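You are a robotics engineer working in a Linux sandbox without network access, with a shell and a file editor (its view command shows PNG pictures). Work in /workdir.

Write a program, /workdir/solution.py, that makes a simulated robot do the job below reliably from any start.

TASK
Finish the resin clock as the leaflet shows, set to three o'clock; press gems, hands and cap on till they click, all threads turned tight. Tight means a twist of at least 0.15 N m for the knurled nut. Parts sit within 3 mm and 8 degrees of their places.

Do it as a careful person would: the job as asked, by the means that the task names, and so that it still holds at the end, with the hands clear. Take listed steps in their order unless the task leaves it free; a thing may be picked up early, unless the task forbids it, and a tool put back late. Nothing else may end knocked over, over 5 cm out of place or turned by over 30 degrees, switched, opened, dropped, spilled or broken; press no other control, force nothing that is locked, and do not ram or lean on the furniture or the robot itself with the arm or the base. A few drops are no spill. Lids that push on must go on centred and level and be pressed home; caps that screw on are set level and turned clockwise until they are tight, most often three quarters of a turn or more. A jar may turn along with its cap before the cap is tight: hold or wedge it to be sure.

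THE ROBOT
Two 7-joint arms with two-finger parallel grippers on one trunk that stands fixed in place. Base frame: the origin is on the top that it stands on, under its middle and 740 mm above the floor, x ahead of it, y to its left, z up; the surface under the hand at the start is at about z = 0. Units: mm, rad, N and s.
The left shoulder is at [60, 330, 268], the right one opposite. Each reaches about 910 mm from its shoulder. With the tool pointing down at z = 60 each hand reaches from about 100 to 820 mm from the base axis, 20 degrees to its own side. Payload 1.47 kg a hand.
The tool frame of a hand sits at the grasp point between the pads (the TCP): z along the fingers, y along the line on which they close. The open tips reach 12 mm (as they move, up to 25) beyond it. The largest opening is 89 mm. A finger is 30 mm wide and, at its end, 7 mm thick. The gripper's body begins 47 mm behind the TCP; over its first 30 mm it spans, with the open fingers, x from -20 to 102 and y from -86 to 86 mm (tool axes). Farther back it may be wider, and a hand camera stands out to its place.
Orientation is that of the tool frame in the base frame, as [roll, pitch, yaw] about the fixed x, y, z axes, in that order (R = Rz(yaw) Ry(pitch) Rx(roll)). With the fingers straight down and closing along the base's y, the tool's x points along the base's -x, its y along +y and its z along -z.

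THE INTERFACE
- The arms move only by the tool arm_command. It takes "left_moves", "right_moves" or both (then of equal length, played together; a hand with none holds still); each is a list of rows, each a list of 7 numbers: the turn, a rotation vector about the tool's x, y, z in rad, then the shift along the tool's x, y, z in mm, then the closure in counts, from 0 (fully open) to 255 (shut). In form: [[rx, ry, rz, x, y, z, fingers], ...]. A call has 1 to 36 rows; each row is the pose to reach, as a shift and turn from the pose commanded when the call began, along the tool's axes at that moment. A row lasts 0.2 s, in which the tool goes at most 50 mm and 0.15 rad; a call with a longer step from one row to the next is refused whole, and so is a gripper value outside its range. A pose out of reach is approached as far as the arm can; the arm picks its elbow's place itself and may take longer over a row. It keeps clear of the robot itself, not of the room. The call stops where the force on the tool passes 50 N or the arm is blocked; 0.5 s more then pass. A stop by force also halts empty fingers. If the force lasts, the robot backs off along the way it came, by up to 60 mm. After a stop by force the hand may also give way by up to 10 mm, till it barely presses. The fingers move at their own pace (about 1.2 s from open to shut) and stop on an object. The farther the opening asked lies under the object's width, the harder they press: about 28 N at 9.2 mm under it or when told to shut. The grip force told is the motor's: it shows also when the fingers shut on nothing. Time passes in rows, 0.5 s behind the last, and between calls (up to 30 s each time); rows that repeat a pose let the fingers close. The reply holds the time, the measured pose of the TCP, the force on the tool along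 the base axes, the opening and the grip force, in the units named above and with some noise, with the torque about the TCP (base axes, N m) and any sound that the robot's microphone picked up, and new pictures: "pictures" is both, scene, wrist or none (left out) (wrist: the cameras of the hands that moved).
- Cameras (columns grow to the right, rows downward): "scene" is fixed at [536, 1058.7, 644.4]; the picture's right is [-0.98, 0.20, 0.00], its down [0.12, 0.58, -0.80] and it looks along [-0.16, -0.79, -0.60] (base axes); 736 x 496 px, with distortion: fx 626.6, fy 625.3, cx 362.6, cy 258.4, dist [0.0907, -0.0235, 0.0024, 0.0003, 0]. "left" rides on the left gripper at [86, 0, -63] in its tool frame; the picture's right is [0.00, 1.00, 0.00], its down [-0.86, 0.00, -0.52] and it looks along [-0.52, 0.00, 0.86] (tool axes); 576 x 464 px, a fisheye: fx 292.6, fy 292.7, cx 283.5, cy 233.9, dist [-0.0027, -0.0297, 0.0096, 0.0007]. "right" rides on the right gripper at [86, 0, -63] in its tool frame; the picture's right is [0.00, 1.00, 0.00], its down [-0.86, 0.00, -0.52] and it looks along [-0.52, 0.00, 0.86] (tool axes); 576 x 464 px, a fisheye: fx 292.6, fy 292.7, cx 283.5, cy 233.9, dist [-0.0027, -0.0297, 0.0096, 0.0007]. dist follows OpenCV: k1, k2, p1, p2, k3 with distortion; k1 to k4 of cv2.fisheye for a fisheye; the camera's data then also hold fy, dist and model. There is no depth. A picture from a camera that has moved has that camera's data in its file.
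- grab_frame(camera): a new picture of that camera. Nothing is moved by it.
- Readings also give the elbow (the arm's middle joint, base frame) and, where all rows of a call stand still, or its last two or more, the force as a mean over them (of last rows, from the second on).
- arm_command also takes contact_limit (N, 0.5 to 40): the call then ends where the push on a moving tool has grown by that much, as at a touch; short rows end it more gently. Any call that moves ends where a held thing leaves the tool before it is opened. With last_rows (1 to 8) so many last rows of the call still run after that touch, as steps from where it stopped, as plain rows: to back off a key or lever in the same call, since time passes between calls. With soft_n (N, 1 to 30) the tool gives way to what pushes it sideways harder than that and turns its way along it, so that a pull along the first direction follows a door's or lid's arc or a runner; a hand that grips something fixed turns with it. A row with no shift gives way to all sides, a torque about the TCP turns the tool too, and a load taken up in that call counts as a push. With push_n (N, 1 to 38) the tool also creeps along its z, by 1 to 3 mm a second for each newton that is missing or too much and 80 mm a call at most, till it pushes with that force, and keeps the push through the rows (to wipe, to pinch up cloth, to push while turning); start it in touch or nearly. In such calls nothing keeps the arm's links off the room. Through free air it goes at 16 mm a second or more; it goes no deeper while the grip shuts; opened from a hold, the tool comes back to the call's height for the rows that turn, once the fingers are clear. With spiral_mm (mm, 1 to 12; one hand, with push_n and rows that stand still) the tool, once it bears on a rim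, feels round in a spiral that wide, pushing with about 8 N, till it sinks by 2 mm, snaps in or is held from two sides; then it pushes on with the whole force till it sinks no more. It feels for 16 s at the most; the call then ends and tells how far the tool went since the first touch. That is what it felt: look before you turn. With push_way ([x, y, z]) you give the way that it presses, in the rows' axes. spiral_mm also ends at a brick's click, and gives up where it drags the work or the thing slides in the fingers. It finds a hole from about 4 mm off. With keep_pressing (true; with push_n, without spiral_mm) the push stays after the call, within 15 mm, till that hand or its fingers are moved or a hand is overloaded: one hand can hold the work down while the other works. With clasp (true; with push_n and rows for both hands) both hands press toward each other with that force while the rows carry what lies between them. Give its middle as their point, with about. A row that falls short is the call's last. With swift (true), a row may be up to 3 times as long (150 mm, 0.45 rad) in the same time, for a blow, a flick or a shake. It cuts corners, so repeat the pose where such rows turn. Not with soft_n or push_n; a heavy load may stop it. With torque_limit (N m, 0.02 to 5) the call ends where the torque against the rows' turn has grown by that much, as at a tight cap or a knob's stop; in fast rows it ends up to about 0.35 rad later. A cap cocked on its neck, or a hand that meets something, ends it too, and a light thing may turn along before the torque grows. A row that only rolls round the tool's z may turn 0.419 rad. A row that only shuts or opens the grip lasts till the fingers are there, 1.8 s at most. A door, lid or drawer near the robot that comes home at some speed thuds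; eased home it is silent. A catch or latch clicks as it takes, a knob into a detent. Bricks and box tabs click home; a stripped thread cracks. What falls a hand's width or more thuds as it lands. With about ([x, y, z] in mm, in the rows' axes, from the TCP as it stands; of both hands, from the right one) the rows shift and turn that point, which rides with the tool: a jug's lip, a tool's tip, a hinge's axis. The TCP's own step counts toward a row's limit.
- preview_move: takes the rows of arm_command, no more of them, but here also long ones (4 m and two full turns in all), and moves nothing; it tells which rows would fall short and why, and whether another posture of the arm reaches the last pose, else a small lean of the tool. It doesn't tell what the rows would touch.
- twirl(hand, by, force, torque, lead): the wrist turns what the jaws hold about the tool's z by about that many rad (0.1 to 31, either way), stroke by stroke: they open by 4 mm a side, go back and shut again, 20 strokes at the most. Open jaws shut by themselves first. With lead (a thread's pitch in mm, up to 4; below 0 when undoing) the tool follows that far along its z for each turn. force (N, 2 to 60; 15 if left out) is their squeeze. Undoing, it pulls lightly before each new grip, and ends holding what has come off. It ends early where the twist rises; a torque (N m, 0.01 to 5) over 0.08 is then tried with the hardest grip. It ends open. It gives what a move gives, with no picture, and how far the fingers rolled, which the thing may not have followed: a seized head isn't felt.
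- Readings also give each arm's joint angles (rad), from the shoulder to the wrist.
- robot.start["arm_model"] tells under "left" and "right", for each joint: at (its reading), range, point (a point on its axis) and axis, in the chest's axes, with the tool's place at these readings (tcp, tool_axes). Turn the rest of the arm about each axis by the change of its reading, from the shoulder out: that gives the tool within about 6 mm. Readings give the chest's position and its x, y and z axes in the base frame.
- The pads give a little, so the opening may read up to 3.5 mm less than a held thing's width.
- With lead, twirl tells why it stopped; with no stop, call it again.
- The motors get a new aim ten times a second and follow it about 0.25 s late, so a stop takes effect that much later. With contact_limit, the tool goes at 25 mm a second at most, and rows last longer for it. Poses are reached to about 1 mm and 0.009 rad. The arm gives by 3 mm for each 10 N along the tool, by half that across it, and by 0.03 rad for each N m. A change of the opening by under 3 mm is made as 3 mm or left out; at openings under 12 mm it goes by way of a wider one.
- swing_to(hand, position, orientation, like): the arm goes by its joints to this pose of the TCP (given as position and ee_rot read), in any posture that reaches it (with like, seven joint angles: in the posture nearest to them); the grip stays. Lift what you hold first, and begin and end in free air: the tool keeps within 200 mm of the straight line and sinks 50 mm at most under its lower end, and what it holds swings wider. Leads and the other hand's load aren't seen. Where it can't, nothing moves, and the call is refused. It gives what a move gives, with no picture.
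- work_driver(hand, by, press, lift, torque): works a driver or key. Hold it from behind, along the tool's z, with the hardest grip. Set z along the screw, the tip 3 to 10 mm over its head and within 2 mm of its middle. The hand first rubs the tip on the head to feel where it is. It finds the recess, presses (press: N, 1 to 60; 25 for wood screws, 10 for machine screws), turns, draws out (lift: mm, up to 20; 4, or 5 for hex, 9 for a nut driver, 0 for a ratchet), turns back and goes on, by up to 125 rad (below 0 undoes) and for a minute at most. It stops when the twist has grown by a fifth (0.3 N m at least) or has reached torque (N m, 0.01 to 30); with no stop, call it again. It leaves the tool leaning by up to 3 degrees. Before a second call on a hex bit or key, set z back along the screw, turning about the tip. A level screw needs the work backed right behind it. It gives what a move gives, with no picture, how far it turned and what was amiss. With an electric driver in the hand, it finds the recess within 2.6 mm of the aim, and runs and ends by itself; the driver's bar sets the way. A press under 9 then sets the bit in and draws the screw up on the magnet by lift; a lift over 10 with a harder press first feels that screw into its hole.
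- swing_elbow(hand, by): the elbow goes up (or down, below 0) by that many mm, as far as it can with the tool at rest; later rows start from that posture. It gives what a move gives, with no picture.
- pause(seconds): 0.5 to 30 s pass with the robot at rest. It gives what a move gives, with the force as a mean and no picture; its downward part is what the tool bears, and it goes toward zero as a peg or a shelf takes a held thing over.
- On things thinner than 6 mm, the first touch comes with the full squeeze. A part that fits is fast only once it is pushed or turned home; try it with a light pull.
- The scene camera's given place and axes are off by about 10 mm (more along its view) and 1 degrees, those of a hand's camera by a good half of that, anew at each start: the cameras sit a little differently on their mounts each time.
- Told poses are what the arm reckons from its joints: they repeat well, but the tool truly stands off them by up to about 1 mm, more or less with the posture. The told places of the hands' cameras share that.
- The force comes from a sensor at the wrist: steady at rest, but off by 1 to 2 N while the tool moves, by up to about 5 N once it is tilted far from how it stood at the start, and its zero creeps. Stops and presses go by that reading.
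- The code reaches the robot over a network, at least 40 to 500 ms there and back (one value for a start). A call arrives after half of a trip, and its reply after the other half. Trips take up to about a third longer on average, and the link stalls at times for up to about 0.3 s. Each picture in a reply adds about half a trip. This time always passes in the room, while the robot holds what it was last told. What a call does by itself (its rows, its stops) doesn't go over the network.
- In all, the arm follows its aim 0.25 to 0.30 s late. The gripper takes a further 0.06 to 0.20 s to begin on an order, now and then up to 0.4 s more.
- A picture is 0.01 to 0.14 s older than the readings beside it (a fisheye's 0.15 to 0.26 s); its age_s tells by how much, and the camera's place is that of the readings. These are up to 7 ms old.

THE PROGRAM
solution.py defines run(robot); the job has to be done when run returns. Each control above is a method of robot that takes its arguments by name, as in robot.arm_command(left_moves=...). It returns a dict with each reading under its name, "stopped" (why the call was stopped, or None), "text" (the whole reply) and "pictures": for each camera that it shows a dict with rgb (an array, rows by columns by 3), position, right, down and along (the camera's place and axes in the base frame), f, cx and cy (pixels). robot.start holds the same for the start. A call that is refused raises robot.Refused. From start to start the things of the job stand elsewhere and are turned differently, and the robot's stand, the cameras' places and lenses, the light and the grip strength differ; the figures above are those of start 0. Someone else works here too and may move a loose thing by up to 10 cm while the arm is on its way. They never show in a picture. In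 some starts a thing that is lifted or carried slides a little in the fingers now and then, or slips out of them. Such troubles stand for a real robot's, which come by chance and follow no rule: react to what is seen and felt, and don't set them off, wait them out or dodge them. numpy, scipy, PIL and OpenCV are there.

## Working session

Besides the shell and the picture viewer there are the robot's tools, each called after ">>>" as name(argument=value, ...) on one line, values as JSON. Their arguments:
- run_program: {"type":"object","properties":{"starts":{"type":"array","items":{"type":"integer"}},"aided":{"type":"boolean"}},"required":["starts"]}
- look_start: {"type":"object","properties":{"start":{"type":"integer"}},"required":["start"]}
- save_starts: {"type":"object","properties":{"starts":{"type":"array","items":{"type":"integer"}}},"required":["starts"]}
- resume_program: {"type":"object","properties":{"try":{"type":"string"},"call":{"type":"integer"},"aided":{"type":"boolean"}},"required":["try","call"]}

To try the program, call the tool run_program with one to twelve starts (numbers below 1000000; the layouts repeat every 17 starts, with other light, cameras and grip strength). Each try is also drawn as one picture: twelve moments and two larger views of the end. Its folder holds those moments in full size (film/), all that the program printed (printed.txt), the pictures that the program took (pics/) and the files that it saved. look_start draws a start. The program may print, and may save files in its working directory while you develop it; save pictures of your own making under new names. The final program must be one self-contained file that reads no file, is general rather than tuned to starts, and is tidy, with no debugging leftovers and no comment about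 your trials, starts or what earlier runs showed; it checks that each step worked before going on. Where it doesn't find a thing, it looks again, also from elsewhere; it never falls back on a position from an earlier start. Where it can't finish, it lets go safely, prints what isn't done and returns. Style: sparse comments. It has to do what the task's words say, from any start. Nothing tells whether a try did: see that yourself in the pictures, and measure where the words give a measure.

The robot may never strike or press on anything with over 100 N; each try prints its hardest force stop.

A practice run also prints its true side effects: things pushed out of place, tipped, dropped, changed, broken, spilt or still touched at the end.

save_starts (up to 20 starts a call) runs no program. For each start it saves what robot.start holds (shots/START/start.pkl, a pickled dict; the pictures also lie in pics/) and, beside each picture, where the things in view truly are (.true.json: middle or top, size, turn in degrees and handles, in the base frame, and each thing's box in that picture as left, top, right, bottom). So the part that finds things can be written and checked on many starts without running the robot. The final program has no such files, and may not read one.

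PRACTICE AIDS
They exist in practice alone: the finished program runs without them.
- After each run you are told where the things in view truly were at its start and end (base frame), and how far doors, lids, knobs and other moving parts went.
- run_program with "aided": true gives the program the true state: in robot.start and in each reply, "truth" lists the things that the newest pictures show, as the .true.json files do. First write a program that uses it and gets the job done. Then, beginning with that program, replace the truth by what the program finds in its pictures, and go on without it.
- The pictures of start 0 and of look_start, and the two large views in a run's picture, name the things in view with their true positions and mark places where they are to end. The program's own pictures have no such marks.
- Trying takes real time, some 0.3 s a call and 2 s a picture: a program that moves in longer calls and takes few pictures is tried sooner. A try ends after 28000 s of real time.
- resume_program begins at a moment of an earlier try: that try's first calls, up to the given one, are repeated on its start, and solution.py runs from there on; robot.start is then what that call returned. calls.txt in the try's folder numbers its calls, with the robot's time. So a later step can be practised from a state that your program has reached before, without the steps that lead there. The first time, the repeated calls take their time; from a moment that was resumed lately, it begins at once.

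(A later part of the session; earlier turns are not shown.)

```bash
cd /workdir; cat src/g_job*
```

```text
class Step:
    """A part's place on the clock: the height of its foot when seated and when it first meets its seat."""

    def __init__(self, kind, seat, entry, hour=None, straddle=None):
        self.kind, self.seat, self.entry, self.hour, self.straddle = kind, seat, entry, hour, straddle
        self.is_gem, self.snaps = kind in GEMS.values(), straddle is not None
        self.name = f'{kind.name} at {hour}' if hour else kind.name

    def part(self, dial):
        place = dial.holes()[self.hour % 12] if self.is_gem else dial.centre
        return Part(self.kind, *place[:2], dial.toward(self.hour or 12), 0.0, self.seat)


HOURS = {'black': (12, 3, 6, 9), 'red': (1, 2), 'orange': (4, 5), 'purple': (10, 11), 'green': (7, 8)}
STEPS = [Step(GEMS[colour], DIAL_Z - 8, DIAL_Z, hour, SHUT) for colour, hours in HOURS.items() for hour in hours] + [
    Step(ROSETTE, DIAL_Z, SPINDLE_TOP), Step(NUT, 44.5, SPINDLE_TOP), Step(HOUR_HAND, 51, SPINDLE_TOP, 3, 10),
    Step(MINUTE_HAND, 61, SPINDLE_TOP, 12, 9), Step(CAP, 70, SPINDLE_TOP, None, SHUT)]


class Job(Handler):
    def seatings(self, arm, step, middle, turned, lean):
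        """Poses that hold a load in its place on the clock, and how good each is."""
        goal = step.part(self.dials[arm])
        held = bearing((tool(0, lean) @ turned)[:, 0])
        yaws = goal.yaw - held + around(1 if step.kind.bladed else 8 if step.kind is ROSETTE else 24)
        poses = [(goal.middle - tool(yaw, lean) @ middle, tool(yaw, lean)) for yaw in yaws]
        room = self.room.clearance(arm, poses, step.kind.width + 12)[1]
        scores = np.minimum(room, 30) - [5 * abs(arm.twist(tip, yaw)) for (tip, _), yaw in zip(poses, yaws)]
        return poses, np.where(room > 3, scores, -np.inf)

    def candidate(self, kind, tried):
        """The likeliest part of a kind; places that were tried before count against it."""
        for thorough, overdue in ((False, 6), (True, 10)):
            if len(tried) == overdue or not any(part.kind is kind for part in self.room.parts):
                self.survey(thorough)
        parts = [part for part in self.room.parts if part.kind is kind]
        if not parts:
            raise Trouble(f'the {kind.name} was not found')
        return max(parts, key=lambda part: part.match - 0.15 * sum(apart(place, part.middle) < 20 for place in tried))

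    def fetch(self, step, part, attempt):
        """One move toward holding a part upright for a step; returns the arm once it does."""
        for arm in self.arms:
            if arm is not self.arms[0] and apart(arm.shoulder, part.middle) > 760:
                continue
            self.use(arm, part.middle, step.part(self.room.dial).middle)
            view = self.look_closely(arm, part.middle)
            if view is None:
                continue
            place, part = part.middle, self.examine(arm, part, view)
            if part is None:
                return self.search(arm, place)
            if part.kind is not step.kind:
                return None
            if part.spin:
                if self.topple(arm, part, attempt):
                    return None
                continue
            grip = (part.tilt and attempt % 5 < 4 and self.choose(arm, turning_grips(part), attempt)
                    or self.choose(arm, plain_grips(part), attempt))
            if grip:
                break
        else:
            return self.failures.clear()
        if not self.take(arm, grip):
            return self.recover(arm) if arm.load else None
        return arm if grip.seats else self.set_down(arm)

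    def find_hole(self, arm, hour, R):
        """Where a hole is now, since the dial has play on its stand."""
        expected = self.dials[arm].holes()[hour % 12]
        if self.go(arm, at_height(expected + 30 * heading(split(R)[0]), 75), R):
            view = arm.look()
            spots = view.hit(dark_spots(view, expected, 20), DIAL_Z)
            if len(spots) and apart(spots, expected).min() < 8:
                return spots[apart(spots, expected).argmin()]
        return expected

    def insert(self, arm, step, tip, R):
        """Lowers the load into its seat and tells whether it went in."""
        above = tip + (step.entry - step.seat + 4) * UP
        if not (self.go(arm, above + 8 * UP, R) and arm.holds()):
            return False
        arm.settle(above, R, 0.5)
        caught, down = tip[2] + min(5, step.entry - step.seat - 2), (R.T @ -UP).tolist()
        for _ in range(3):
            self.touch(arm, at_height(arm.tip, tip[2] - 3), R)
            rim = arm.tip[2]
            for options in ({}, {'spiral_mm': 4}):
                if arm.tip[2] > caught and not self.rig.clicked:
                    arm.stay(3, push_n=10, push_way=down, **options)
            if self.rig.clicked or not caught < arm.tip[2] < rim - 1.5:
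                break
        # A hand can't be turned once it has clicked, so it is pressed only after a look.
        if step.snaps and not step.kind.bladed and arm.tip[2] < caught and not self.rig.clicked:
            arm.stay(5, push_n=14, push_way=down)
        return self.rig.clicked or arm.tip[2] < caught

    def inspect(self, arm, step):
        """The part as it is seen to sit on the clock, or None if it isn't there."""
        goal, views = step.part(self.dials[arm]), []
        turns = np.radians(np.arange(-40, 41)) if len(step.kind.yaws) > 1 else [0]
        for _ in range(3):
            views += filter(None, [self.look_at(arm, goal.middle, 70, views)])
            patches = [Patch(view, goal.middle, step.kind) for view in views]
            if patches:
                centred = max((polish(goal.shifted(0, 0, a), patches, ()) for a in turns), key=lambda part: part.score)
                part = polish(centred, patches, (1.5, 0.7, 0.3))
                if np.mean([patch.match(part) for patch in patches]) > 0.25 and apart(part.middle, goal.middle) < 6:
                    return part.shifted(0, 0, centred.yaw - part.yaw)
        return None

    def align(self, arm, step, part, error):
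        """Turns a part that sits on the spindle back by its error; a hand is led where its blade is widest."""
        if step.kind.bladed:
            reach, half = step.kind.blade[1]
            width, closed, z, angles = 2 * half, 2 * half + 1, step.seat - 9, around(2)
        else:
            reach, width, closed, z, angles = 0, step.kind.width, SHUT, step.seat + 1.5, around(8) + np.pi / 8
        arm.opening, spoke = width + 14, reach * heading(part.yaw)
        poses = [(at_height(part.middle + spoke, SPINDLE_TOP + 15), tool(part.yaw + angle)) for angle in angles]
        scores = np.minimum(self.room.clearance(arm, poses, arm.opening)[1], 20) - [
            5 * abs(arm.twist(tip, split(R)[0])) for tip, R in poses]
        i = self.go_best(arm, poses, scores)
        if i is None:
            return
        tip, R = at_height(poses[i][0], z), poses[i][1]
        arm.settle(*poses[i])
        if self.touch(arm, tip, R) < 3:
            arm.grip(closed)
            arcs = [turn(-s * error * UP) for s in np.linspace(0.25, 1, 4)]
            poses = [(tip - spoke + arc @ spoke, arc @ R) for arc in arcs]
            if arm.follow(poses, contact_limit=10):
                arm.settle(*poses[-1], 0.5)
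        arm.grip(width + 14)
        arm.lift(SPINDLE_TOP + 15, step=8)

    def press(self, arm, step, place):
        """Presses on a part with the fingertips, harder and harder, till it clicks."""
        top, yaw = at_height(place, step.seat + step.kind.height), split(arm.R)[0]
        above = at_height(top, max(top[2] + 12, step.entry + 6))
        poses = [(above, tool(yaw + angle)) for angle in around(8)]
        arm.opening = step.straddle
        scores = np.minimum(self.room.clearance(arm, poses, 10)[1], 20) - 5 * np.abs(wrap(around(8)))
        if self.go_best(arm, poses, scores) is None:
            return
        R = tool(split(arm.R)[0])
        arm.settle(above, R, 0.9 if step.straddle == SHUT else 0.6)
        self.touch(arm, top - 3 * UP, R)
        for force in (14, 22, 30, 38):
            if not self.rig.clicked:
                arm.stay(5, push_n=force)
        for _ in range(6):
            if not self.rig.clicked and not self.rig.reply['stopped'] and norm(arm.read('wrist_force')) < 45:
                arm.move(arm.tip - UP, arm.R)
        arm.move(at_height(arm.tip, top[2] + 8), R, step=4)
        self.let_go(arm, 30)

    def upside_down(self, arm, step, place):
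        """Feels for the top of the nut; upside down, it slides past the start of the thread."""
        top, R = step.seat + NUT.height, tool(split(arm.R)[0])
        arm.opening = 14
        if not self.go(arm, at_height(place, SPINDLE_TOP + 10), R):
            return False
        arm.settle(at_height(place, SPINDLE_TOP + 3), R)
        self.touch(arm, at_height(place, top - 7), R)
        felt = arm.tip[2]
        arm.lift(SPINDLE_TOP + 10, step=8)
        return felt < top - 2

    def take_off(self, arm, place):
        """Takes an upside-down nut off the spindle and sets it down to be turned over."""
        grip = Grip(Part(NUT, *place[:2], 0.0, np.pi, DIAL_Z + ROSETTE.height), split(arm.R)[0], 0.0, 0.0)
        arm.grip(grip.opening)
        self.touch(arm, grip.tip, grip.R)
        arm.seize(grip, grip.part.middle)
        arm.lift(SPINDLE_TOP + 15, step=5)
        return self.set_down(arm)

    def tighten(self, arm, step, place):
        """Turns the nut down till it is tight, with the fingertips clear of the rosette."""
        arm.opening, turns = NUT.width + 12, 0
        if not self.go(arm, at_height(place, SPINDLE_TOP + 10), tool(split(arm.R)[0])):
            return False
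        for _ in range(12):
            arm.opening = NUT.width + 12
            arm.stay()
            arm.settle(at_height(place, max(step.seat + 2.5 - 0.75 * turns, 43.7)), tool(split(arm.R)[0]))
            reply = self.rig.call('twirl', hand=arm.side, by=2 * np.pi, torque=0.25, lead=0.75)
            turns += reply['fingers rolled'] / (2 * np.pi)
            if 'rose to the torque' in reply['text'] and arm.gap > NUT.width:
                break
        else:
            turns = None
        self.let_go(arm, NUT.width + 12)
        return turns is not None

    def mount(self, arm, step):
        """Puts the load in its place and makes it fast; tells whether that worked."""
        load, goal = arm.load, step.part(self.dials[arm])
        self.straighten(arm)
        poses, scores = self.seatings(arm, step, load.middle, load.turn, load.grip.lean)
        index = next(self.room.ranked(arm, poses, scores), None)
        self.rig.clicked = False
        for attempt in range(0 if index is None else 2):
            tip, R = poses[index]
            if step.is_gem:
                tip = tip + (self.find_hole(arm, step.hour, R) - goal.middle) * [1, 1, 0]
            if arm.holds() and self.insert(arm, step, tip, R):
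                break
            if not arm.holds():
                if step.is_gem or apart(arm.tip, goal.middle) > 60:
                    return self.recover(arm)
                self.let_go(arm, step.kind.width + 12)
                return self.finish(arm, step, goal.middle)
            arm.lift(tip[2] + step.entry - step.seat + 12, step=5)
        else:
            if index is None and arm is self.arms[0]:
                self.arms.reverse()
            return self.set_down(arm)
        place = arm.tip + arm.R @ load.middle
        self.let_go(arm, max(step.kind.width + 12, arm.gap))
        return self.finish(arm, step, place)

    def finish(self, arm, step, place):
        """Checks a part that has been let go of, turns it and makes it fast as needed."""
        goal = step.part(self.dials[arm])
        for attempt in range(7):
            part = self.inspect(arm, step)
            error = wrap(part.yaw - goal.yaw, np.pi / 4 if step.kind is ROSETTE else 2 * np.pi) if part else 0
            if step.snaps and self.rig.clicked:
                if abs(error) > np.radians(9):
                    break
                return True
            if part is None or step.is_gem and attempt == 3:
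                return self.search(arm, place)
            if abs(error) > np.radians(2.5 + 0.5 * attempt):
                self.align(arm, step, part, error)
            elif step.snaps:
                self.press(arm, step, part.middle if attempt else (place + part.middle) / 2)
            elif step.kind is NUT and attempt == 0 and self.upside_down(arm, step, place):
                return self.take_off(arm, place)
            elif step.kind is ROSETTE or self.tighten(arm, step, place):
                return True
        raise Trouble(f'the {step.name} is on but not fast or not straight')

    def effort(self, arm, step):
        """How awkward the place of a step is for an arm."""
        reach = apart(arm.shoulder, step.part(self.room.dial).middle)
        return 4 * max(235 - reach, 0) + max(reach - 600, 0) + 60 * self.rig.arms.index(arm)

    def work(self, todo):
        self.start()
        while todo:
            step, tried = todo[0], []
            self.arms.sort(key=lambda arm: self.effort(arm, step))
            self.failures.clear()
            for attempt in range(18):
                part = self.candidate(step.kind, tried)
                tried.append(part.middle)
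                arm = self.fetch(step, part, attempt)
                if arm and self.mount(arm, step):
                    break
            else:
                raise Trouble(f'the {step.name} would not go on')
            self.room.mounted.append(todo.pop(0).part(self.room.dial))

    def withdraw(self):
        """Lowers what is still held onto what lies below, lets go and lifts the hands clear."""
        for arm in self.rig.arms:
            if arm.holds():
                arm.move(at_height(arm.tip, 0), arm.R, step=4, contact_limit=4)
                self.let_go(arm, arm.gap + 10)
            arm.lift(200)


def run(robot):
    job, todo = Job(Rig(robot)), list(STEPS)
    try:
        job.work(todo)
    except (Trouble, robot.Refused) as trouble:
        print(f'Stopped: {trouble}. Not done: {", ".join(step.name for step in todo)}.')
    job.withdraw()
```

```bash
cd /workdir; cat src/a_base*
```

```text
"""Finishes the resin clock as its leaflet shows. Units: mm, rad, N."""
import contextlib
import copy
import itertools
import re
from collections import namedtuple

import cv2
import numpy as np
from scipy import ndimage
from scipy.optimize import least_squares, minimize
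from scipy.spatial import ConvexHull
from scipy.spatial.distance import cdist
from scipy.spatial.transform import Rotation

UP = np.array([0.0, 0.0, 1.0])
TOOL_DOWN = np.diag([-1.0, 1.0, -1.0])
SIDE = {'left': 1, 'right': -1}
SHOULDER = {'left': np.array([60.0, 330.0, 0.0]), 'right': np.array([60.0, -330.0, 0.0])}
SHOULDER_Z, UPPER_ARM, FOREARM = 268.0, 298.0, 360.0
CAMERA = np.array([86.0, 0.0, -88.0])  # in the tool's axes, from between the fingertips
TIP = 25.0  # from the TCP to the fingertips
OPEN, SHUT = 89.0, 0.0
CARRY, HOVER = 110.0, 55.0
RIGHTS_ITSELF = 0.5  # a tilt from which a squat part falls onto its foot

DIAL_Z, DIAL_R, HOLE_R = 32.0, 118.0, 95.0
PLATE_Z, HOLDER_Z, SPINDLE_TOP = 20.0, 15.0, 76.0


class Trouble(Exception):
    pass


def norm(v):
    return np.linalg.norm(v, axis=-1)


def unit(v):
    return v / norm(v)[..., None]


def apart(a, b):
    return norm(np.asarray(a)[..., :2] - np.asarray(b)[..., :2])


def wrap(angle, period=2 * np.pi):
    return (angle + period / 2) % period - period / 2


def ramp(x, low, high):
    return np.clip((x - low) / (high - low), 0, 1)


def turn(vector):
    return cv2.Rodrigues(np.asarray(vector, float))[0]


def heading(angle):
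    return np.array([np.cos(angle), np.sin(angle), 0.0])


def bearing(v):
    return float(np.arctan2(v[1], v[0]))


def at_height(p, z):
    return np.array([p[0], p[1], z], float)


def around(count):
    return np.arange(count) * 2 * np.pi / count


def attitude(yaw, tilt=0.0, spin=0.0):
    """Turned to yaw, tipped so that the top leans toward yaw, then spun about its own axis."""
    return turn(UP * yaw) @ turn([0, tilt, 0]) @ turn(UP * spin)


def tool(yaw, lean=0.0):
    """Fingers down with the camera looking toward yaw; a positive lean takes the camera higher."""
    return attitude(yaw, lean) @ TOOL_DOWN


def split(R):
    """Yaw and remaining tilt (a rotation vector) of a tool orientation."""
    _, _, z, w = Rotation.from_matrix(R @ TOOL_DOWN).as_quat()
    yaw = wrap(2 * np.arctan2(z, w))
    return yaw, Rotation.from_matrix(tool(yaw).T @ R).as_rotvec()


class Frame:
    """A place on the table with axes as on the leaflet: right, up (toward yaw) and height."""

    def __init__(self, x, y, yaw):
        self.centre, self.yaw = np.array([x, y, 0.0]), yaw
        self.axes = np.array([heading(yaw - np.pi / 2), heading(yaw), UP])

    def local(self, points):
        return (points - self.centre) @ self.axes.T

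    def point(self, right, up, z):
        return self.centre + np.stack(np.broadcast_arrays(right, up, z), -1) @ self.axes

    def toward(self, hour):
        return self.yaw - hour * np.pi / 6

    def holes(self):
        return self.point(HOLE_R * np.sin(around(12)), HOLE_R * np.cos(around(12)), DIAL_Z)


class View:
    """A picture with its camera; mount is a correction (shift, turn) in the camera's axes."""

    def __init__(self, picture, mount=None, balance=1.0, gap=OPEN):
        self.picture, self.rgb, self.balance, self.gap = picture, picture['rgb'], balance, gap
        u, _, vt = np.linalg.svd(np.array([picture['right'], picture['down'], picture['along']], float).T)
        self.R, self.p = u @ vt, np.array(picture['position'], float)
        if mount is not None:
            self.p, self.R = self.p + self.R @ mount[:3], self.R @ turn(mount[3:])
        self.focal = np.array([picture['f'], picture['fy']])
        self.centre = np.array([picture['cx'], picture['cy']])
        self.k = np.array(picture['dist'], float)
        self.fisheye = picture['model'] == 'fisheye'
        self.blank = np.zeros(self.rgb.shape[:2], np.uint8)

    def without(self, pieces, margin):
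        """The same view with small convex pieces blanked out."""
        view = copy.copy(self)
        view.blank = self.blank.copy()
        for piece in pieces:
            if np.any((piece - self.p) @ self.R[:, 2] > 0):
                corners = cv2.convexHull(np.int32(self.project(piece).round()))
                cv2.fillConvexPoly(view.blank, corners, 1)
                cv2.polylines(view.blank, [corners], True, 1, int(1 + 2 * margin * self.focal[0] / norm(piece.mean(0) - self.p)))
        return view

    def stretch(self, angle):
        s = angle * angle
        return 1 + s * (self.k[0] + s * (self.k[1] + s * (self.k[2] + s * self.k[3])))

    def project(self, points):
        q = (np.asarray(points, float) - self.p) @ self.R
        r = np.hypot(q[..., 0], q[..., 1]) + 1e-9
        angle = np.minimum(np.arctan2(r, q[..., 2]), 1.45)
        if self.fisheye:
            spread = angle * self.stretch(angle)
        else:
            t = np.tan(np.minimum(angle, 1.0))
            spread = t * (1 + self.k[0] * t ** 2 + self.k[1] * t ** 4)
        return self.centre + self.focal * q[..., :2] * (spread / r)[..., None]

    def hit(self, pixels, z):
        q = (np.asarray(pixels, float) - self.centre) / self.focal
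        angle = r = norm(q) + 1e-9
        for _ in range(10):
            angle = r / self.stretch(angle)
        ray = np.concatenate([q * (np.sin(angle) / r)[..., None], np.cos(angle)[..., None]], -1) @ self.R.T
        return self.p + ray * ((z - self.p[2]) / np.minimum(ray[..., 2], -1e-3))[..., None]

    def sample(self, points, image=None):
        where = self.project(points).astype(np.float32)
        return cv2.remap(self.rgb if image is None else image, where[..., 0], where[..., 1], cv2.INTER_LINEAR)

    def shows(self, points):
        """Whether points are in the picture, clear of the lens's rim and of the gripper."""
        pixels = self.project(points)
        size = np.array(self.rgb.shape[1::-1])
        column, row = np.moveaxis(np.clip(pixels.round().astype(int), 0, size - 1), -1, 0)
        inside = np.all((pixels > 2) & (pixels < size - 3), -1) & (self.blank[row, column] == 0)
        if not self.fisheye:
            return inside
        u, v = np.moveaxis((pixels - self.centre) / self.focal, -1, 0)
        past_fingers = (v < 0.09 + 0.08 * ramp(self.gap, 50, OPEN)) | (np.abs(u) < 0.0038 * self.gap - 0.05)
        return inside & (np.hypot(u, v) < 0.97) & (v < 0.6) & past_fingers


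class Load(namedtuple('Load', 'kind middle turn gap grip')):
    """A held part; its middle and turn are in the tool's axes."""

    def blade(self):
        spheres = self.kind.spheres[1:]
        return np.c_[self.middle + (spheres[:, :3] - self.kind.middle * UP) @ self.turn.T, spheres[:, 3]]


class Arm:
    """One arm; poses are (tip, R), with the tip between the fingertips."""

    def __init__(self, rig, side):
        self.rig, self.side, self.shoulder = rig, side, SHOULDER[side]
        self.opening, self.load = OPEN, None
        self.mount, self.balance = None, 1.0

    def read(self, name):
        return np.array(self.rig.reply[f'{self.side}_{name}'], float)

    @property
    def R(self):
        return Rotation.from_euler('xyz', self.read('ee_rot')).as_matrix()

    @property
    def tip(self):
        return self.read('position') + self.R[:, 2] * TIP

    @property
    def gap(self):
        return float(self.read('finger_gap'))

    def holds(self):
        return self.load is not None and self.gap > 0.6 * self.load.gap and 'left the tool' not in self.rig.reply['text']

    def counts(self):
        return 255 if self.opening <= SHUT else float(np.clip((89.3 - self.opening) / 0.35, 0, 255))

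    def twist(self, tip, yaw):
        """The last joint's share of a yaw, zero in the middle of its range."""
        return wrap(yaw - bearing(tip - self.shoulder) - np.pi)

    def wrist(self, tip, R):
        """Where the last joint but one stands, off the tool's axis toward the shoulder."""
        on_axis = tip - 272 * R[:, 2]
        inward = at_height(self.shoulder, SHOULDER_Z) - on_axis
        return on_axis + 76 * unit(inward - (inward @ R[:, 2]) * R[:, 2])

    def elbow(self, tip, R):
        """Where the elbow stands for a pose when it is as high as it can be."""
        root = at_height(self.shoulder, SHOULDER_Z)
        reach = self.wrist(tip, R) - root
        span = norm(reach)
        rise = np.arcsin(reach[2] / span) + np.arccos(np.clip((UPPER_ARM ** 2 + span ** 2 - FOREARM ** 2) / (2 * UPPER_ARM * span), -1, 1))
        return root + UPPER_ARM * (np.cos(rise) * heading(bearing(reach)) + np.sin(rise) * UP)

    def span(self, tip, R):
        return norm(self.wrist(tip, R) - at_height(self.shoulder, SHOULDER_Z))

    def strain(self, tip, R):
        """A penalty for poses near the ends of the arm's range."""
        sideways = abs(R[:, 2] @ heading(bearing(tip - self.shoulder) + np.pi / 2))
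        return (max(self.span(tip, R) - 610, 0) + 0.5 * max(200 - apart(tip - 272 * R[:, 2], self.shoulder), 0)
                + 30 * max(abs(self.twist(tip, split(R)[0])) - 2.5, 0) + 120 * max(sideways - 0.3, 0))

    def wound(self):
        """Whether the upper arm or the forearm has rolled far out of the arm's plane."""
        return np.abs(self.read('joint angles')[[2, 4]]).max() > 1.0

    def unwind(self):
        """Goes by the joints to a plain posture with the fingers down, high over where they are."""
        side, out = SIDE[self.side], bearing(self.tip - self.shoulder)
        twist = np.clip(self.twist(self.tip, split(self.R)[0]), -2.5, 2.5)
        with contextlib.suppress(self.rig.robot.Refused):
            self.rig.call('swing_to', hand=self.side, position=at_height(self.tip, max(self.tip[2], 200) + TIP).tolist(),
                          orientation=Rotation.from_matrix(tool(out + np.pi + twist)).as_euler('xyz').tolist(),
                          like=[-side * out, 0.0, 0.0, 1.5, 0.0, 1.4, float(side * twist)])

    def spheres(self, pose=None):
        """Spheres that wrap the arm's links as they stand, or as they would for a pose."""
        tip, R = pose or (self.tip, self.R)
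        out = bearing(tip - self.shoulder) if pose else -SIDE[self.side] * self.read('joint angles')[0]
        root = at_height(self.shoulder, SHOULDER_Z)
        joints = [root, root + 62 * heading(out + np.pi / 2), self.elbow(tip, R) if pose else self.read('elbow'), self.wrist(tip, R), tip]
        return np.array([[*p, 62] for a, b in zip(joints, joints[1:]) for p in np.linspace(a, b, 5)])

    def raise_elbow(self, slack=0.0):
        if norm(self.read('elbow') - self.elbow(self.tip, self.R)) > slack:
            self.rig.call('swing_elbow', hand=self.side, by=200)

    def route(self, stops, step=45.0):
        """Poses in small steps through the stops, turning the way the wrist has room for."""
        tip, (yaw, tilt) = self.tip, split(self.R)
        joint = SIDE[self.side] * self.read('joint angles')[6]
        twist = joint + wrap(self.twist(tip, yaw) - joint)
        poses = []
        for goal, R in stops:
            goal_yaw, goal_tilt = split(R)
            sweep = wrap(bearing(goal - self.shoulder) - bearing(tip - self.shoulder))
            change = wrap(goal_yaw - yaw)
            if abs(twist + change - sweep) > max(np.pi, abs(twist) + 0.15):
                change -= 2 * np.pi * np.sign(twist + change - sweep)
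            turning = abs(change) + norm(goal_tilt - tilt)
            count = int(np.ceil(max(1, (norm(goal - tip) + TIP * turning) / step, turning / 0.13)))
            for s in np.arange(1, count + 1) / count:
                poses.append((tip + s * (goal - tip), tool(yaw + s * change) @ turn(tilt + s * (goal_tilt - tilt))))
            tip, yaw, tilt, twist = goal, yaw + change, goal_tilt, twist + change - sweep
        return poses

    def rows(self, poses):
        p0, R0 = self.read('position'), self.R
        rows, spin = [], np.zeros(3)
        for tip, R in poses:
            short = Rotation.from_matrix(R0.T @ R).as_rotvec()
            spin = min((short + k * 2 * np.pi * short / (norm(short) + 1e-9) for k in (0, -1, 1)), key=lambda v: norm(v - spin))
            rows.append([*spin.tolist(), *(R0.T @ (tip - R[:, 2] * TIP - p0)).tolist(), self.counts()])
        return rows

    def reaches(self, poses):
        """Whether the arm could follow the poses, but for a slight miss of the first; nothing moves."""
        sparse = poses[::-1][::len(poses) // 34 + 1][::-1]
        try:
            reply = self.rig.robot.preview_move(**{f'{self.side}_moves': self.rows(sparse)})
        except self.rig.robot.Refused:
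            return False
        slight = len(sparse) > 1 and re.search(r'row 1 \(row 1: the arm would meet[^;]*; short by [0-6]\.', reply['text'])
        return bool(slight) or 'fall short' not in reply['text']

    def command(self, rows, look=False, **options):
        reply = self.rig.call('arm_command', **{f'{self.side}_moves': rows},
                              pictures='wrist' if look else 'none', **options)
        return View(reply['pictures'][self.side], self.mount, self.balance, self.gap) if look else None

    def follow(self, poses, **options):
        """Runs the poses and tells whether the last one was reached without a stop."""
        count = 22 if options else 12
        for _ in range(len(poses) // count + 3):
            poses = self.route(poses[:1]) + poses[1:]
            self.command(self.rows(poses[:count]), **options)
            poses = poses[count:]
            if self.rig.reply['stopped'] or 'out of reach' in self.rig.reply['text']:
                return False
            if not poses:
                return True
            if not options:
                self.raise_elbow(100)
        return False

    def move(self, tip, R, step=45.0, **options):
        return self.follow(self.route([(tip, R)], step), **options)

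    def lift(self, height, step=45.0):
        if self.tip[2] < height:
            self.move(at_height(self.tip, height), self.R, step)

    def settle(self, tip, R, within=0.8):
        for _ in range(6):
            miss = tip - self.tip
            if norm(miss[:2]) < within and norm(miss) < 1.5 and np.linalg.norm(self.R - R) < 0.025:
                break
            self.move(tip - 0.4 * miss * (norm(miss) < 2.5), R, step=20)

    def stay(self, rows=1, **options):
        return self.command([[0.0] * 6 + [self.counts()]] * rows, **options)

    def grip(self, opening):
        self.opening = opening
        self.stay()

    def seize(self, grip, middle):
        self.grip(SHUT)
        self.load = Load(grip.part.kind, self.R.T @ (middle - self.tip) * [1, 0, 1], self.R.T @ grip.part.R, self.gap, grip)

    def look(self):
        return self.stay(look=True)


class Rig:
    def __init__(self, robot):
        self.robot, self.reply = robot, robot.start
        self.arms = [Arm(self, side) for side in SIDE]
        self.clicked, self.chance = False, np.random.default_rng(0)

    def call(self, name, **arguments):
        self.reply = getattr(self.robot, name)(**arguments)
        self.clicked |= bool(re.search(r'heard.*(snap|click)', self.reply['text']))
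        return self.reply
```

```bash
cd /workdir; cat src/d_room* src/e_look*
```

```text
def box(q, low, high):
    """Signed distance from a box."""
    d = np.maximum(np.asarray(low) - q, q - np.asarray(high))
    return norm(np.maximum(d, 0)) + np.minimum(d.max(-1), 0)


def post(points, middle, radius, low, high):
    """Signed distance from an upright cylinder."""
    return box(np.stack([apart(points, middle), points[..., 2]], -1), [-radius, low], [radius, high])


def hand_spheres(opening):
    """Spheres (x, y, z, radius) that wrap the gripper, in the tool's axes from between the fingertips."""
    half = opening / 2
    finger = [(x, half + 3.5, z, 3.5) for x in (-12, -4, 4, 12) for z in (-3.5, -10)]
    finger += [(x, half + 7, z, 7) for x in (-9, 0, 9) for z in (-18, -31)]
    finger += [(0, half + 18, -50, 13), (0, 48 + 0.6 * half, -68, 11)]
    body = [(0, 27, z, 30) for z in (-98, -130, -162)]
    middle = [(92, 0, -108, 24), (58, 0, -133, 12), (-42, 0, -118, 22), (-42, 0, -135, 22)]
    middle += [(0, 0, z, 46) for z in (-200, -245, -290)]
    return np.array([(x, s * y, z, r) for x, y, z, r in finger + body for s in (1, -1)] + middle, float)


def hovering(poses):
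    return [(tip - HOVER * R[:, 2], R) for tip, R in poses]


class Room:
    """What the hands have to keep clear of."""

    def __init__(self, arms, dial):
        self.arms, self.dial, self.holder, self.leaflet = arms, dial, None, None
        self.parts, self.mounted = [], []

    def fixtures(self, points):
        """Distance from everything but the table, the loose parts and the arms' links."""
        q = self.dial.local(points)
        sheet = self.leaflet.local(points) if self.leaflet else q - [20, 150, 0]
        width = 215 if self.leaflet else 250
        distances = [
            box(q, [-127, -127, -50], [127, 127, 20]), post(points, self.dial.centre, DIAL_R, -50, DIAL_Z),
            post(points, self.dial.centre, 4, 0, SPINDLE_TOP),
            np.maximum(box(sheet, [-width, -50, -50], [width, 220, 275]), 0.5 * sheet[..., 2] - 0.866 * sheet[..., 1]),
            400 - q[..., 1], 920 - np.abs(q[..., 0] + 40), box(q, [-900, 305, -50], [900, 500, 130]), box(q, [455, 215, -50], [900, 500, 60]),
            box(q, [-900, 160, 680], [900, 500, 900]), post(points, [0, 0], 50, -50, 70), box(points, [-100, -27, 70], [72, 27, 108]),
            post(points, [-5, -3], 20, 0, 900)]
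        for shoulder in SHOULDER.values():
            distances += [post(points, shoulder, 64, -50, 12), post(points, shoulder, 48, 0, 320)]
        if self.holder:
            distances.append(box(self.holder.local(points), [-96, -71, -50], [96, 71, HOLDER_Z]))
        return np.min(distances, 0)

    def on_table(self, points, margin=0):
        return box(self.dial.local(points)[..., :2], [-660, -430], [660, 400]) < -margin

    def floor(self, points):
        """The height of what a part at these places would rest on."""
        on_holder = box(self.holder.local(points)[..., :2], [-95, -70], [95, 70]) < 0 if self.holder else False
        return np.select([apart(points, self.dial.centre) < DIAL_R,
                          box(self.dial.local(points)[..., :2], [-125, -125], [125, 125]) < 0, on_holder],
                         [DIAL_Z, PLATE_Z, HOLDER_Z], 0.0)

    def find_furniture(self, views):
        """Measures the gem holder and the lower edge of the leaflet."""
        def board(right, up):
            outside = np.maximum(np.abs(right) - 95, np.abs(up) - 70)
            return np.where(outside < 0, 1.0, -1.0 * (outside < 20))

        def edge(right, up):
            return np.where((np.abs(right) < 210) & (up > 0), 1.0, -0.7) * (np.abs(up) < 14) * (np.abs(right) < 240)

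        def paper(view, points):
            share = colours(view, points)
            return share['white'] + 0.5 * share['holder']

        yaws = self.dial.yaw + np.radians(np.arange(-30, 31))
        self.holder = match(views, plane(self.dial.point(-260, -20, 0), 240, 2.0, HOLDER_Z),
                            lambda view, points: colours(view, points)['holder'], board, 150, yaws) or self.holder
        self.leaflet = match(views, plane(self.dial.point(0, 180, 0), 330, 2.0, 0), paper, edge, 244, yaws[10:-10]) or self.leaflet

    def floors(self, place):
        """The heights at which the foot of a part near a place could be; a gem may stand in a hole."""
        levels = set(self.floor(place + 6 * np.array([heading(angle) for angle in around(4)])))
        if apart(self.dial.holes(), place).min() < 6:
            levels.add(DIAL_Z - 7)
        return levels | {HOLDER_Z - 9} if HOLDER_Z in levels else levels

    def spot(self, views, middle, half):
        """The loose parts that the views show within a square, taken as upright."""
        if not views:
            return []
        points = plane(middle, half, 2.5, 0)
        points[..., 2] = self.floor(points) + 9
        free = (self.fixtures(points) > 2) & self.on_table(points)
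        views = self.without_known(views)
        names = sorted({kind.colour for kind in KINDS})
        votes, total = np.zeros((len(names), len(views), *free.shape), np.float16), 0.1
        for k, view in enumerate(views):
            shown, share = view.shows(points), colours(view, points)
            weight = shown * free * (300 * (view.p[2] - points[..., 2]) / norm(points - view.p) ** 2) ** 2
            votes[:, k] = [weight * (cv2.blur(share[name] * shown, (5, 5)) + 0.001) for name in names]
            total = total + weight
        peaks, fits, parts = [], [], []
        for colour, vote in zip(names, votes):
            support = vote.sum(0, dtype=float) / total
            for i, j in np.argwhere((support > 0.3) & (support == ndimage.maximum_filter(support, 7))):
                best = [views[k] for k in np.argsort(-vote[:, i, j])[:3] if vote[k, i, j] > 0]
                peaks.append((support[i, j], colour, points[i, j], best))
        for _, colour, place, best in sorted(peaks, key=lambda peak: -peak[0]):
            if not any(part.covers(place) and part.match > 0.68 for part, _, _ in fits):
                fits.append((identify(best, place, alike(colour), self.floors(place), upright=True), place, best))
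        for part, place, best in sorted(fits, key=lambda fit: -fit[0].score * fit[0].match):
            if any(other.covers(place) for other in parts):
                continue
            if any(other.nears(part) and other.kind.colour == part.kind.colour for other in parts):
                rest = [view.without(pieces_of(parts), 1.0) for view in best]
                part = identify(rest, place, alike(part.kind.colour), self.floors(place), upright=True)
            if part.plausible() and self.on_table(part.middle) and not any(other.covers(part.middle) for other in parts):
                parts.append(part)
        return parts

    def without_known(self, views):
        """The views with the fixed things blanked out that could be taken for loose parts."""
        known = CAMERA_STAND + pieces_of(self.mounted) + [self.dial.point(*piece.T) for piece in SPINDLE_AND_SUN]
        if self.leaflet:
            known += [self.leaflet.point(*piece.T) for piece in LEAFLET]
        return [view.without(known, 2.0) for view in views]

    def without_neighbours(self, views, part):
        others = pieces_of(other for other in self.parts if other is not part and other.nears(part))
        return [view.without(others, 0.5) for view in self.without_known(views)]

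    def distance(self, arm, points, skip=None, arm_margin=10):
        spheres = np.vstack([part.spheres() for part in self.parts + self.mounted if part is not skip]
                            + [other.spheres() + [0, 0, 0, arm_margin] for other in self.arms if other is not arm])
        gaps = (cdist(points.reshape(-1, 3), spheres[:, :3]) - spheres[:, 3]).min(1)
        return np.minimum(self.fixtures(points), gaps.reshape(points.shape[:-1]))

    def clearance(self, arm, poses, opening, skip=None, arm_margin=10):
        """Per pose, the room left around the fingers and around the rest of the hand, the wrist and the elbow."""
        spheres = hand_spheres(opening)
        if arm.load:
            spheres = np.vstack([spheres, arm.load.blade()])
        points = np.array([np.vstack([tip + spheres[:, :3] @ R.T, arm.wrist(tip, R), arm.elbow(tip, R)]) for tip, R in poses])
        radii, fingers = np.r_[spheres[:, 3], 70, 70], np.r_[spheres[:, 2] > -40, False, False]
        room = self.distance(arm, points, skip, arm_margin) - radii
        return room[:, fingers].min(1), np.minimum(room, points[..., 2] - radii)[:, ~fingers].min(1)

    def access(self, arm, poses, opening, skip=None):
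        """Per pose, the room left around the hand there and on the way in along the fingers."""
        hover = hovering(poses)
        lifted = [(at_height(tip, max(tip[2], CARRY)), R) for tip, R in hover]
        return np.minimum.reduce([self.clearance(arm, poses, opening, skip)[1],
                                  *self.clearance(arm, hover, opening, skip), *self.clearance(arm, lifted, opening, skip)])

    def path(self, arm, tip, R, skip=None):
        """Poses that lift the hand, take it round the furniture and lower it to a pose; None if there's no room."""
        def ends(tip, R):
            rise = CARRY - tip[2] if tip[2] < CARRY - 8 else 0
            slanted = [tip - rise * R[:, 2] / max(-R[2, 2], 0.7)] if rise and R[2, 2] > -0.995 else []
            return [tip + rise * UP] + slanted

        def swung(via, angle, R):
            return via, turn(UP * (bearing(via - arm.shoulder) - angle)) @ R

        def trial(leave, vias, enter):
            poses = arm.route([(leave, arm.R), *vias, (enter, R), (tip, R)])
            tips = np.array([p for p, _ in poses])
            room = np.minimum(*self.clearance(arm, poses, max(arm.opening, 20), skip, arm_margin=-20))
            ease = np.minimum.reduce([room, apart(tips, arm.shoulder) - 200, [660 - arm.span(*pose) for pose in poses]])
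            blocked = room.min() < min(3, room[0] - 1, room[-1] - 1)
            cost = np.inf if blocked else np.sum(np.maximum(30 - ease, 0) ** 2) / 30 + len(poses)
            return cost, -1 if blocked else ease[tips[:, 2] > CARRY - 9].min(initial=99), poses

        leave, enter = min(itertools.product(ends(arm.tip, arm.R), ends(tip, R)), key=lambda e: trial(e[0], [], e[1])[0])
        trials = [trial(leave, [], enter)]
        if trials[0][1] < 30:
            height = max(leave[2], enter[2])
            start, end = wrap(bearing(leave - arm.shoulder)), wrap(bearing(enter - arm.shoulder))
            arc = [at_height(arm.shoulder + 320 * heading(a), height) for a in (start, (start + end) / 2, end)]
            raised = [at_height(p, max(height, 240)) for p in (leave, enter)]
            trials.append(trial(leave, [(raised[0], arm.R), (raised[1], R)], enter))
            inward = [self.dial.point(np.clip(self.dial.local(p)[0], -400, 400), 0, height) for p in (leave, enter)]
            for via in arc + inward + [np.array([250, 0, height]), at_height(self.dial.centre, height)]:
                trials.append(trial(leave, [swung(via, start, arm.R), swung(via, end, R)], enter))
            trials.append(trial(leave, [swung(arc[0], start, arm.R), swung(arc[1], start, arm.R),
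                                        swung(arc[1], end, R), swung(arc[2], end, R)], enter))
        cost, _, poses = min(trials, key=lambda t: t[0])
        return poses if cost < np.inf else None

    def ranked(self, arm, poses, scores, skip=None, entries=None):
        """Indices of the best poses that the arm can get to, each by way of its entry pose; best first."""
        scores = np.array([score - arm.strain(*pose) if score > -60 else -np.inf for pose, score in zip(poses, scores)])
        tips, turns = (np.array(column) for column in zip(*poses))
        for _ in range(14):
            i = int(np.argmax(scores))
            if scores[i] < -60:
                return
            tip, R = poses[i]
            path = self.path(arm, *(entries or poses)[i], skip)
            if path and arm.reaches(path + [poses[i]]):
                yield i
            scores -= (12 * ramp(norm(R[:, 2] - turns[..., 2]) + norm(tip - tips) / 500, 0.25, 0)
                       * (1 + ramp(turns[..., 0] @ R[:, 0], 0.5, 1)))
            scores[i] = -np.inf

    def vantages(self, arm, point, distance, unlike, slant):
        """Poses that point the fingers at a place from a distance, and how good each is to look from."""
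        grid = list(itertools.product(around(16), (0.0, 0.3, -0.3, 0.55)))
        poses = [(point - distance * tool(yaw, lean)[:, 2], tool(yaw, lean)) for yaw, lean in grid]
        room = np.minimum(*self.clearance(arm, poses, arm.opening))
        sights = np.array([tip + R @ CAMERA - point for tip, R in poses])
        blocked = self.fixtures(point + sights * np.linspace(0.25, 1, 12)[:, None, None]).min(0)
        scores = np.where(room > 4, np.minimum(room, 30), -np.inf) + np.minimum(blocked - 20, 0)
        scores -= [25 * abs(lean - slant) + 2 * abs(wrap(yaw - split(arm.R)[0])) for yaw, lean in grid]
        for view in unlike:
            scores -= 35 * ramp(norm(unit(sights) - unit(view.p - point)), min(0.75, 130 / distance), 0.1)
        return poses, scores


class Scout:
    """Moves the hands through free air and keeps track of where things are."""

    def __init__(self, rig):
        self.rig, self.room, self.arms = rig, None, []
        self.parked, self.dials = set(), {}

    def go(self, arm, tip, R, skip=None):
        """Travels to a pose and tells whether the hand got there."""
        for _ in range(2):
            path = self.room.path(arm, tip, R, skip)
            if path and arm.follow(path):
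                return True
            if not path or self.rig.reply['stopped']:
                break
            arm.raise_elbow()
        return norm(arm.tip - tip) < 4 and np.linalg.norm(arm.R - R) < 0.1

    def go_best(self, arm, poses, scores):
        """Travels to the best pose that can be reached and returns its index, or None."""
        best = itertools.islice(self.room.ranked(arm, poses, scores), 3)
        return next((i for i in best if self.go(arm, *poses[i])), None)

    def park(self, arm, lanes):
        """Rests an arm where it is least in the way of the points that the other arm needs."""
        def crowding(pose):
            return np.sum(np.maximum(330 - cdist(arm.spheres(pose)[:, :3], lanes).min(1), 0) ** 2) / 5000

        poses, scores = [], []
        for angle, reach, twist in itertools.product(SIDE[arm.side] * np.radians(np.arange(-60, 141, 10)), (280, 400), (-1.5, 0, 1.5)):
            poses.append((at_height(arm.shoulder + reach * heading(angle), 290), tool(angle + np.pi + twist)))
            scores.append(-crowding(poses[-1]) - 2 * abs(angle) - abs(twist))
        scores = np.where(np.minimum(*self.room.clearance(arm, poses, OPEN)) > 35, scores, -np.inf)
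        if arm not in self.parked or -crowding(None) < scores.max() - 6:
            self.straighten(arm)
            self.go_best(arm, poses, scores - scores.max())
            arm.raise_elbow(30)
            self.parked.add(arm)

    def straighten(self, arm):
        """Brings an arm that has wound itself up back to a plain posture, high over the dial."""
        if arm.wound():
            out = bearing(self.room.dial.centre - arm.shoulder)
            twist = np.clip(arm.twist(arm.tip, split(arm.R)[0]), -2, 2)
            self.go(arm, at_height(arm.shoulder + 380 * heading(out), 240), tool(out + np.pi + twist))
            if arm.wound():
                arm.lift(200)
                arm.unwind()

    def use(self, arm, *places):
        """Readies an arm for work at some places and takes the other one out of its way."""
        lanes = np.vstack([arm.spheres((at_height(place, 60), TOOL_DOWN))[:, :3] for place in (*places, self.room.dial.centre)])
        for other in self.rig.arms:
            if other is not arm:
                self.park(other, lanes)
        self.parked.discard(arm)
        self.straighten(arm)

    def look_at(self, arm, point, distance, unlike=(), slant=0.0):
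        poses, scores = self.room.vantages(arm, point, distance, unlike, slant)
        return None if self.go_best(arm, poses, scores) is None else arm.look()

    def look_closely(self, arm, point, unlike=()):
        arm.opening = OPEN
        return self.look_at(arm, point, 55, unlike, slant=-0.2) or self.look_at(arm, point, 110, unlike)

    def find_dial(self):
        views = [View(picture) for picture in self.rig.robot.start['pictures'].values()]
        dial = rough_dial(views)
        for arm in self.rig.arms:
            arm.move(at_height(arm.tip, 320), arm.R)
        for arm, swing in itertools.product(self.rig.arms, (0.0, 1.5, -1.5)):
            if dial is None:
                arm.move(np.array([300, 200 * SIDE[arm.side], 320]), tool(np.pi + swing))
                views.append(arm.look())
                dial = rough_dial(views)
        if dial is None:
            raise Trouble('the dial was not found')
        self.room = Room(self.rig.arms, dial)
        self.rig.arms.sort(key=lambda arm: apart(arm.shoulder, dial.centre))

    def calibrate(self, arm):
        """Finds the mount and the colour cast of the arm's camera and returns the views taken for it."""
        self.use(arm)
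        dial, views = self.room.dial, []
        out = bearing(dial.centre - arm.shoulder)
        middle = arm.shoulder + np.clip(apart(dial.centre, arm.shoulder), 300, 560) * heading(out)
        for stops in (((2.3, 0, 280), (2.3, 70, 140), (0.8, -70, 140), (-0.8, 70, 140), (-2.3, -70, 140)),
                      ((-1.5, 50, 190), (0, 0, 110), (1.5, -50, 190))):
            for twist, aside, height in stops:
                self.go(arm, at_height(middle + aside * dial.axes[0], height), tool(out + np.pi + twist * SIDE[arm.side]))
                views.append(arm.look())
            result = calibrate(views, dial)
            if result:
                arm.mount, dial = result
                self.dials[arm] = self.room.dial = dial
                views = [View(view.picture, arm.mount) for view in views]
                sky = plane(dial.point(-35, 60, 0), 15, 3.0, DIAL_Z)
                arm.balance = 210 / np.median(np.vstack([view.sample(sky)[view.shows(sky)] for view in views]), 0)
                return [View(view.picture, arm.mount, arm.balance) for view in views]
        return []

    def start(self):
        self.find_dial()
        views = [view for arm in self.rig.arms[::-1] for view in self.calibrate(arm)]
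        self.arms = [arm for arm in self.rig.arms if arm in self.dials]
        if not self.arms:
            raise Trouble('the holes of the dial were not found')
        self.survey(views=views)

    def survey(self, thorough=False, views=()):
        """Looks over the whole table and lists the loose parts anew."""
        places = [(-340, -140), (-320, 130), (0, -200), (330, -140), (330, 120)]
        places += [(-540, 0), (540, 0), (-200, -330), (200, -330), (0, 0), (0, 150)] * thorough
        points, views = [self.room.dial.point(right, up, 0) for right, up in places], list(views)
        arms = self.arms if thorough else self.arms[:1]
        for arm in arms[::-1]:
            mine = [arm.shoulder + np.clip(apart(p, arm.shoulder), 260, 660) * unit(p - arm.shoulder) for p in points
                    if arm is min(arms, key=lambda a: abs(apart(a.shoulder, p) - 480))]
            for point in sorted(mine, key=lambda p: bearing(p - arm.shoulder)):
                self.use(arm, *mine)
                views += self.views_of(arm, point, 230)
        self.room.find_furniture(views)
        self.room.parts = self.room.spot(views, self.room.dial.point(0, -60, 0), 660 if thorough else 560)

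    def views_of(self, arm, point, distance):
        arm.opening, views = OPEN, []
        for _ in range(2):
            views += filter(None, [self.look_at(arm, point, distance, views)])
        return views

    def note(self, views, place, half):
        """Adds what the views show around a place to the list of parts and returns it."""
        seen = [part for part in self.room.spot(views, place, half) if apart(part.middle, place) < half]
        self.room.parts = [old for old in self.room.parts if not any(
            new.kind.colour == old.kind.colour and new.covers(old.middle) for new in seen)] + seen
        return seen

    def search(self, arm, place):
        """Looks from higher up for what has strayed from a place."""
        self.note(self.views_of(arm, at_height(place, 0), 210), place, 220)

    def measure(self, views, part):
        return identify(self.room.without_neighbours(views, part), part.middle, [part.kind], self.room.floors(part.middle))

    def examine(self, arm, part, first):
        """Adds close views to a first one till it is clear how a part lies; None if it isn't there."""
        views, colour, place, axis, found = [first], part.kind.colour, part.middle, part.R[:, 2], None
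        self.room.parts.remove(part)
        while len(views) < 5 and not (found and found.margin > 40):
            view = self.look_closely(arm, place, views)
            if view is None:
                break
            views.append(view)
            if len(views) == 2:
                near = [other for other in self.note(views, place, 60) if other.kind.colour == colour]
                if not near:
                    return None
                part = min(near, key=lambda other: apart(other.middle, place))
                self.room.parts.remove(part)
                place = part.middle
            found = self.measure(views, part)
        found = found or self.measure(views, part)
        if not found.plausible():
            return None
        # The nut's faces look alike, so it is taken to lie the way it was left.
        self.room.parts.append(found.overturned() if found.kind is NUT and found.R[:, 2] @ axis < 0 else found)
        return self.room.parts[-1]
```

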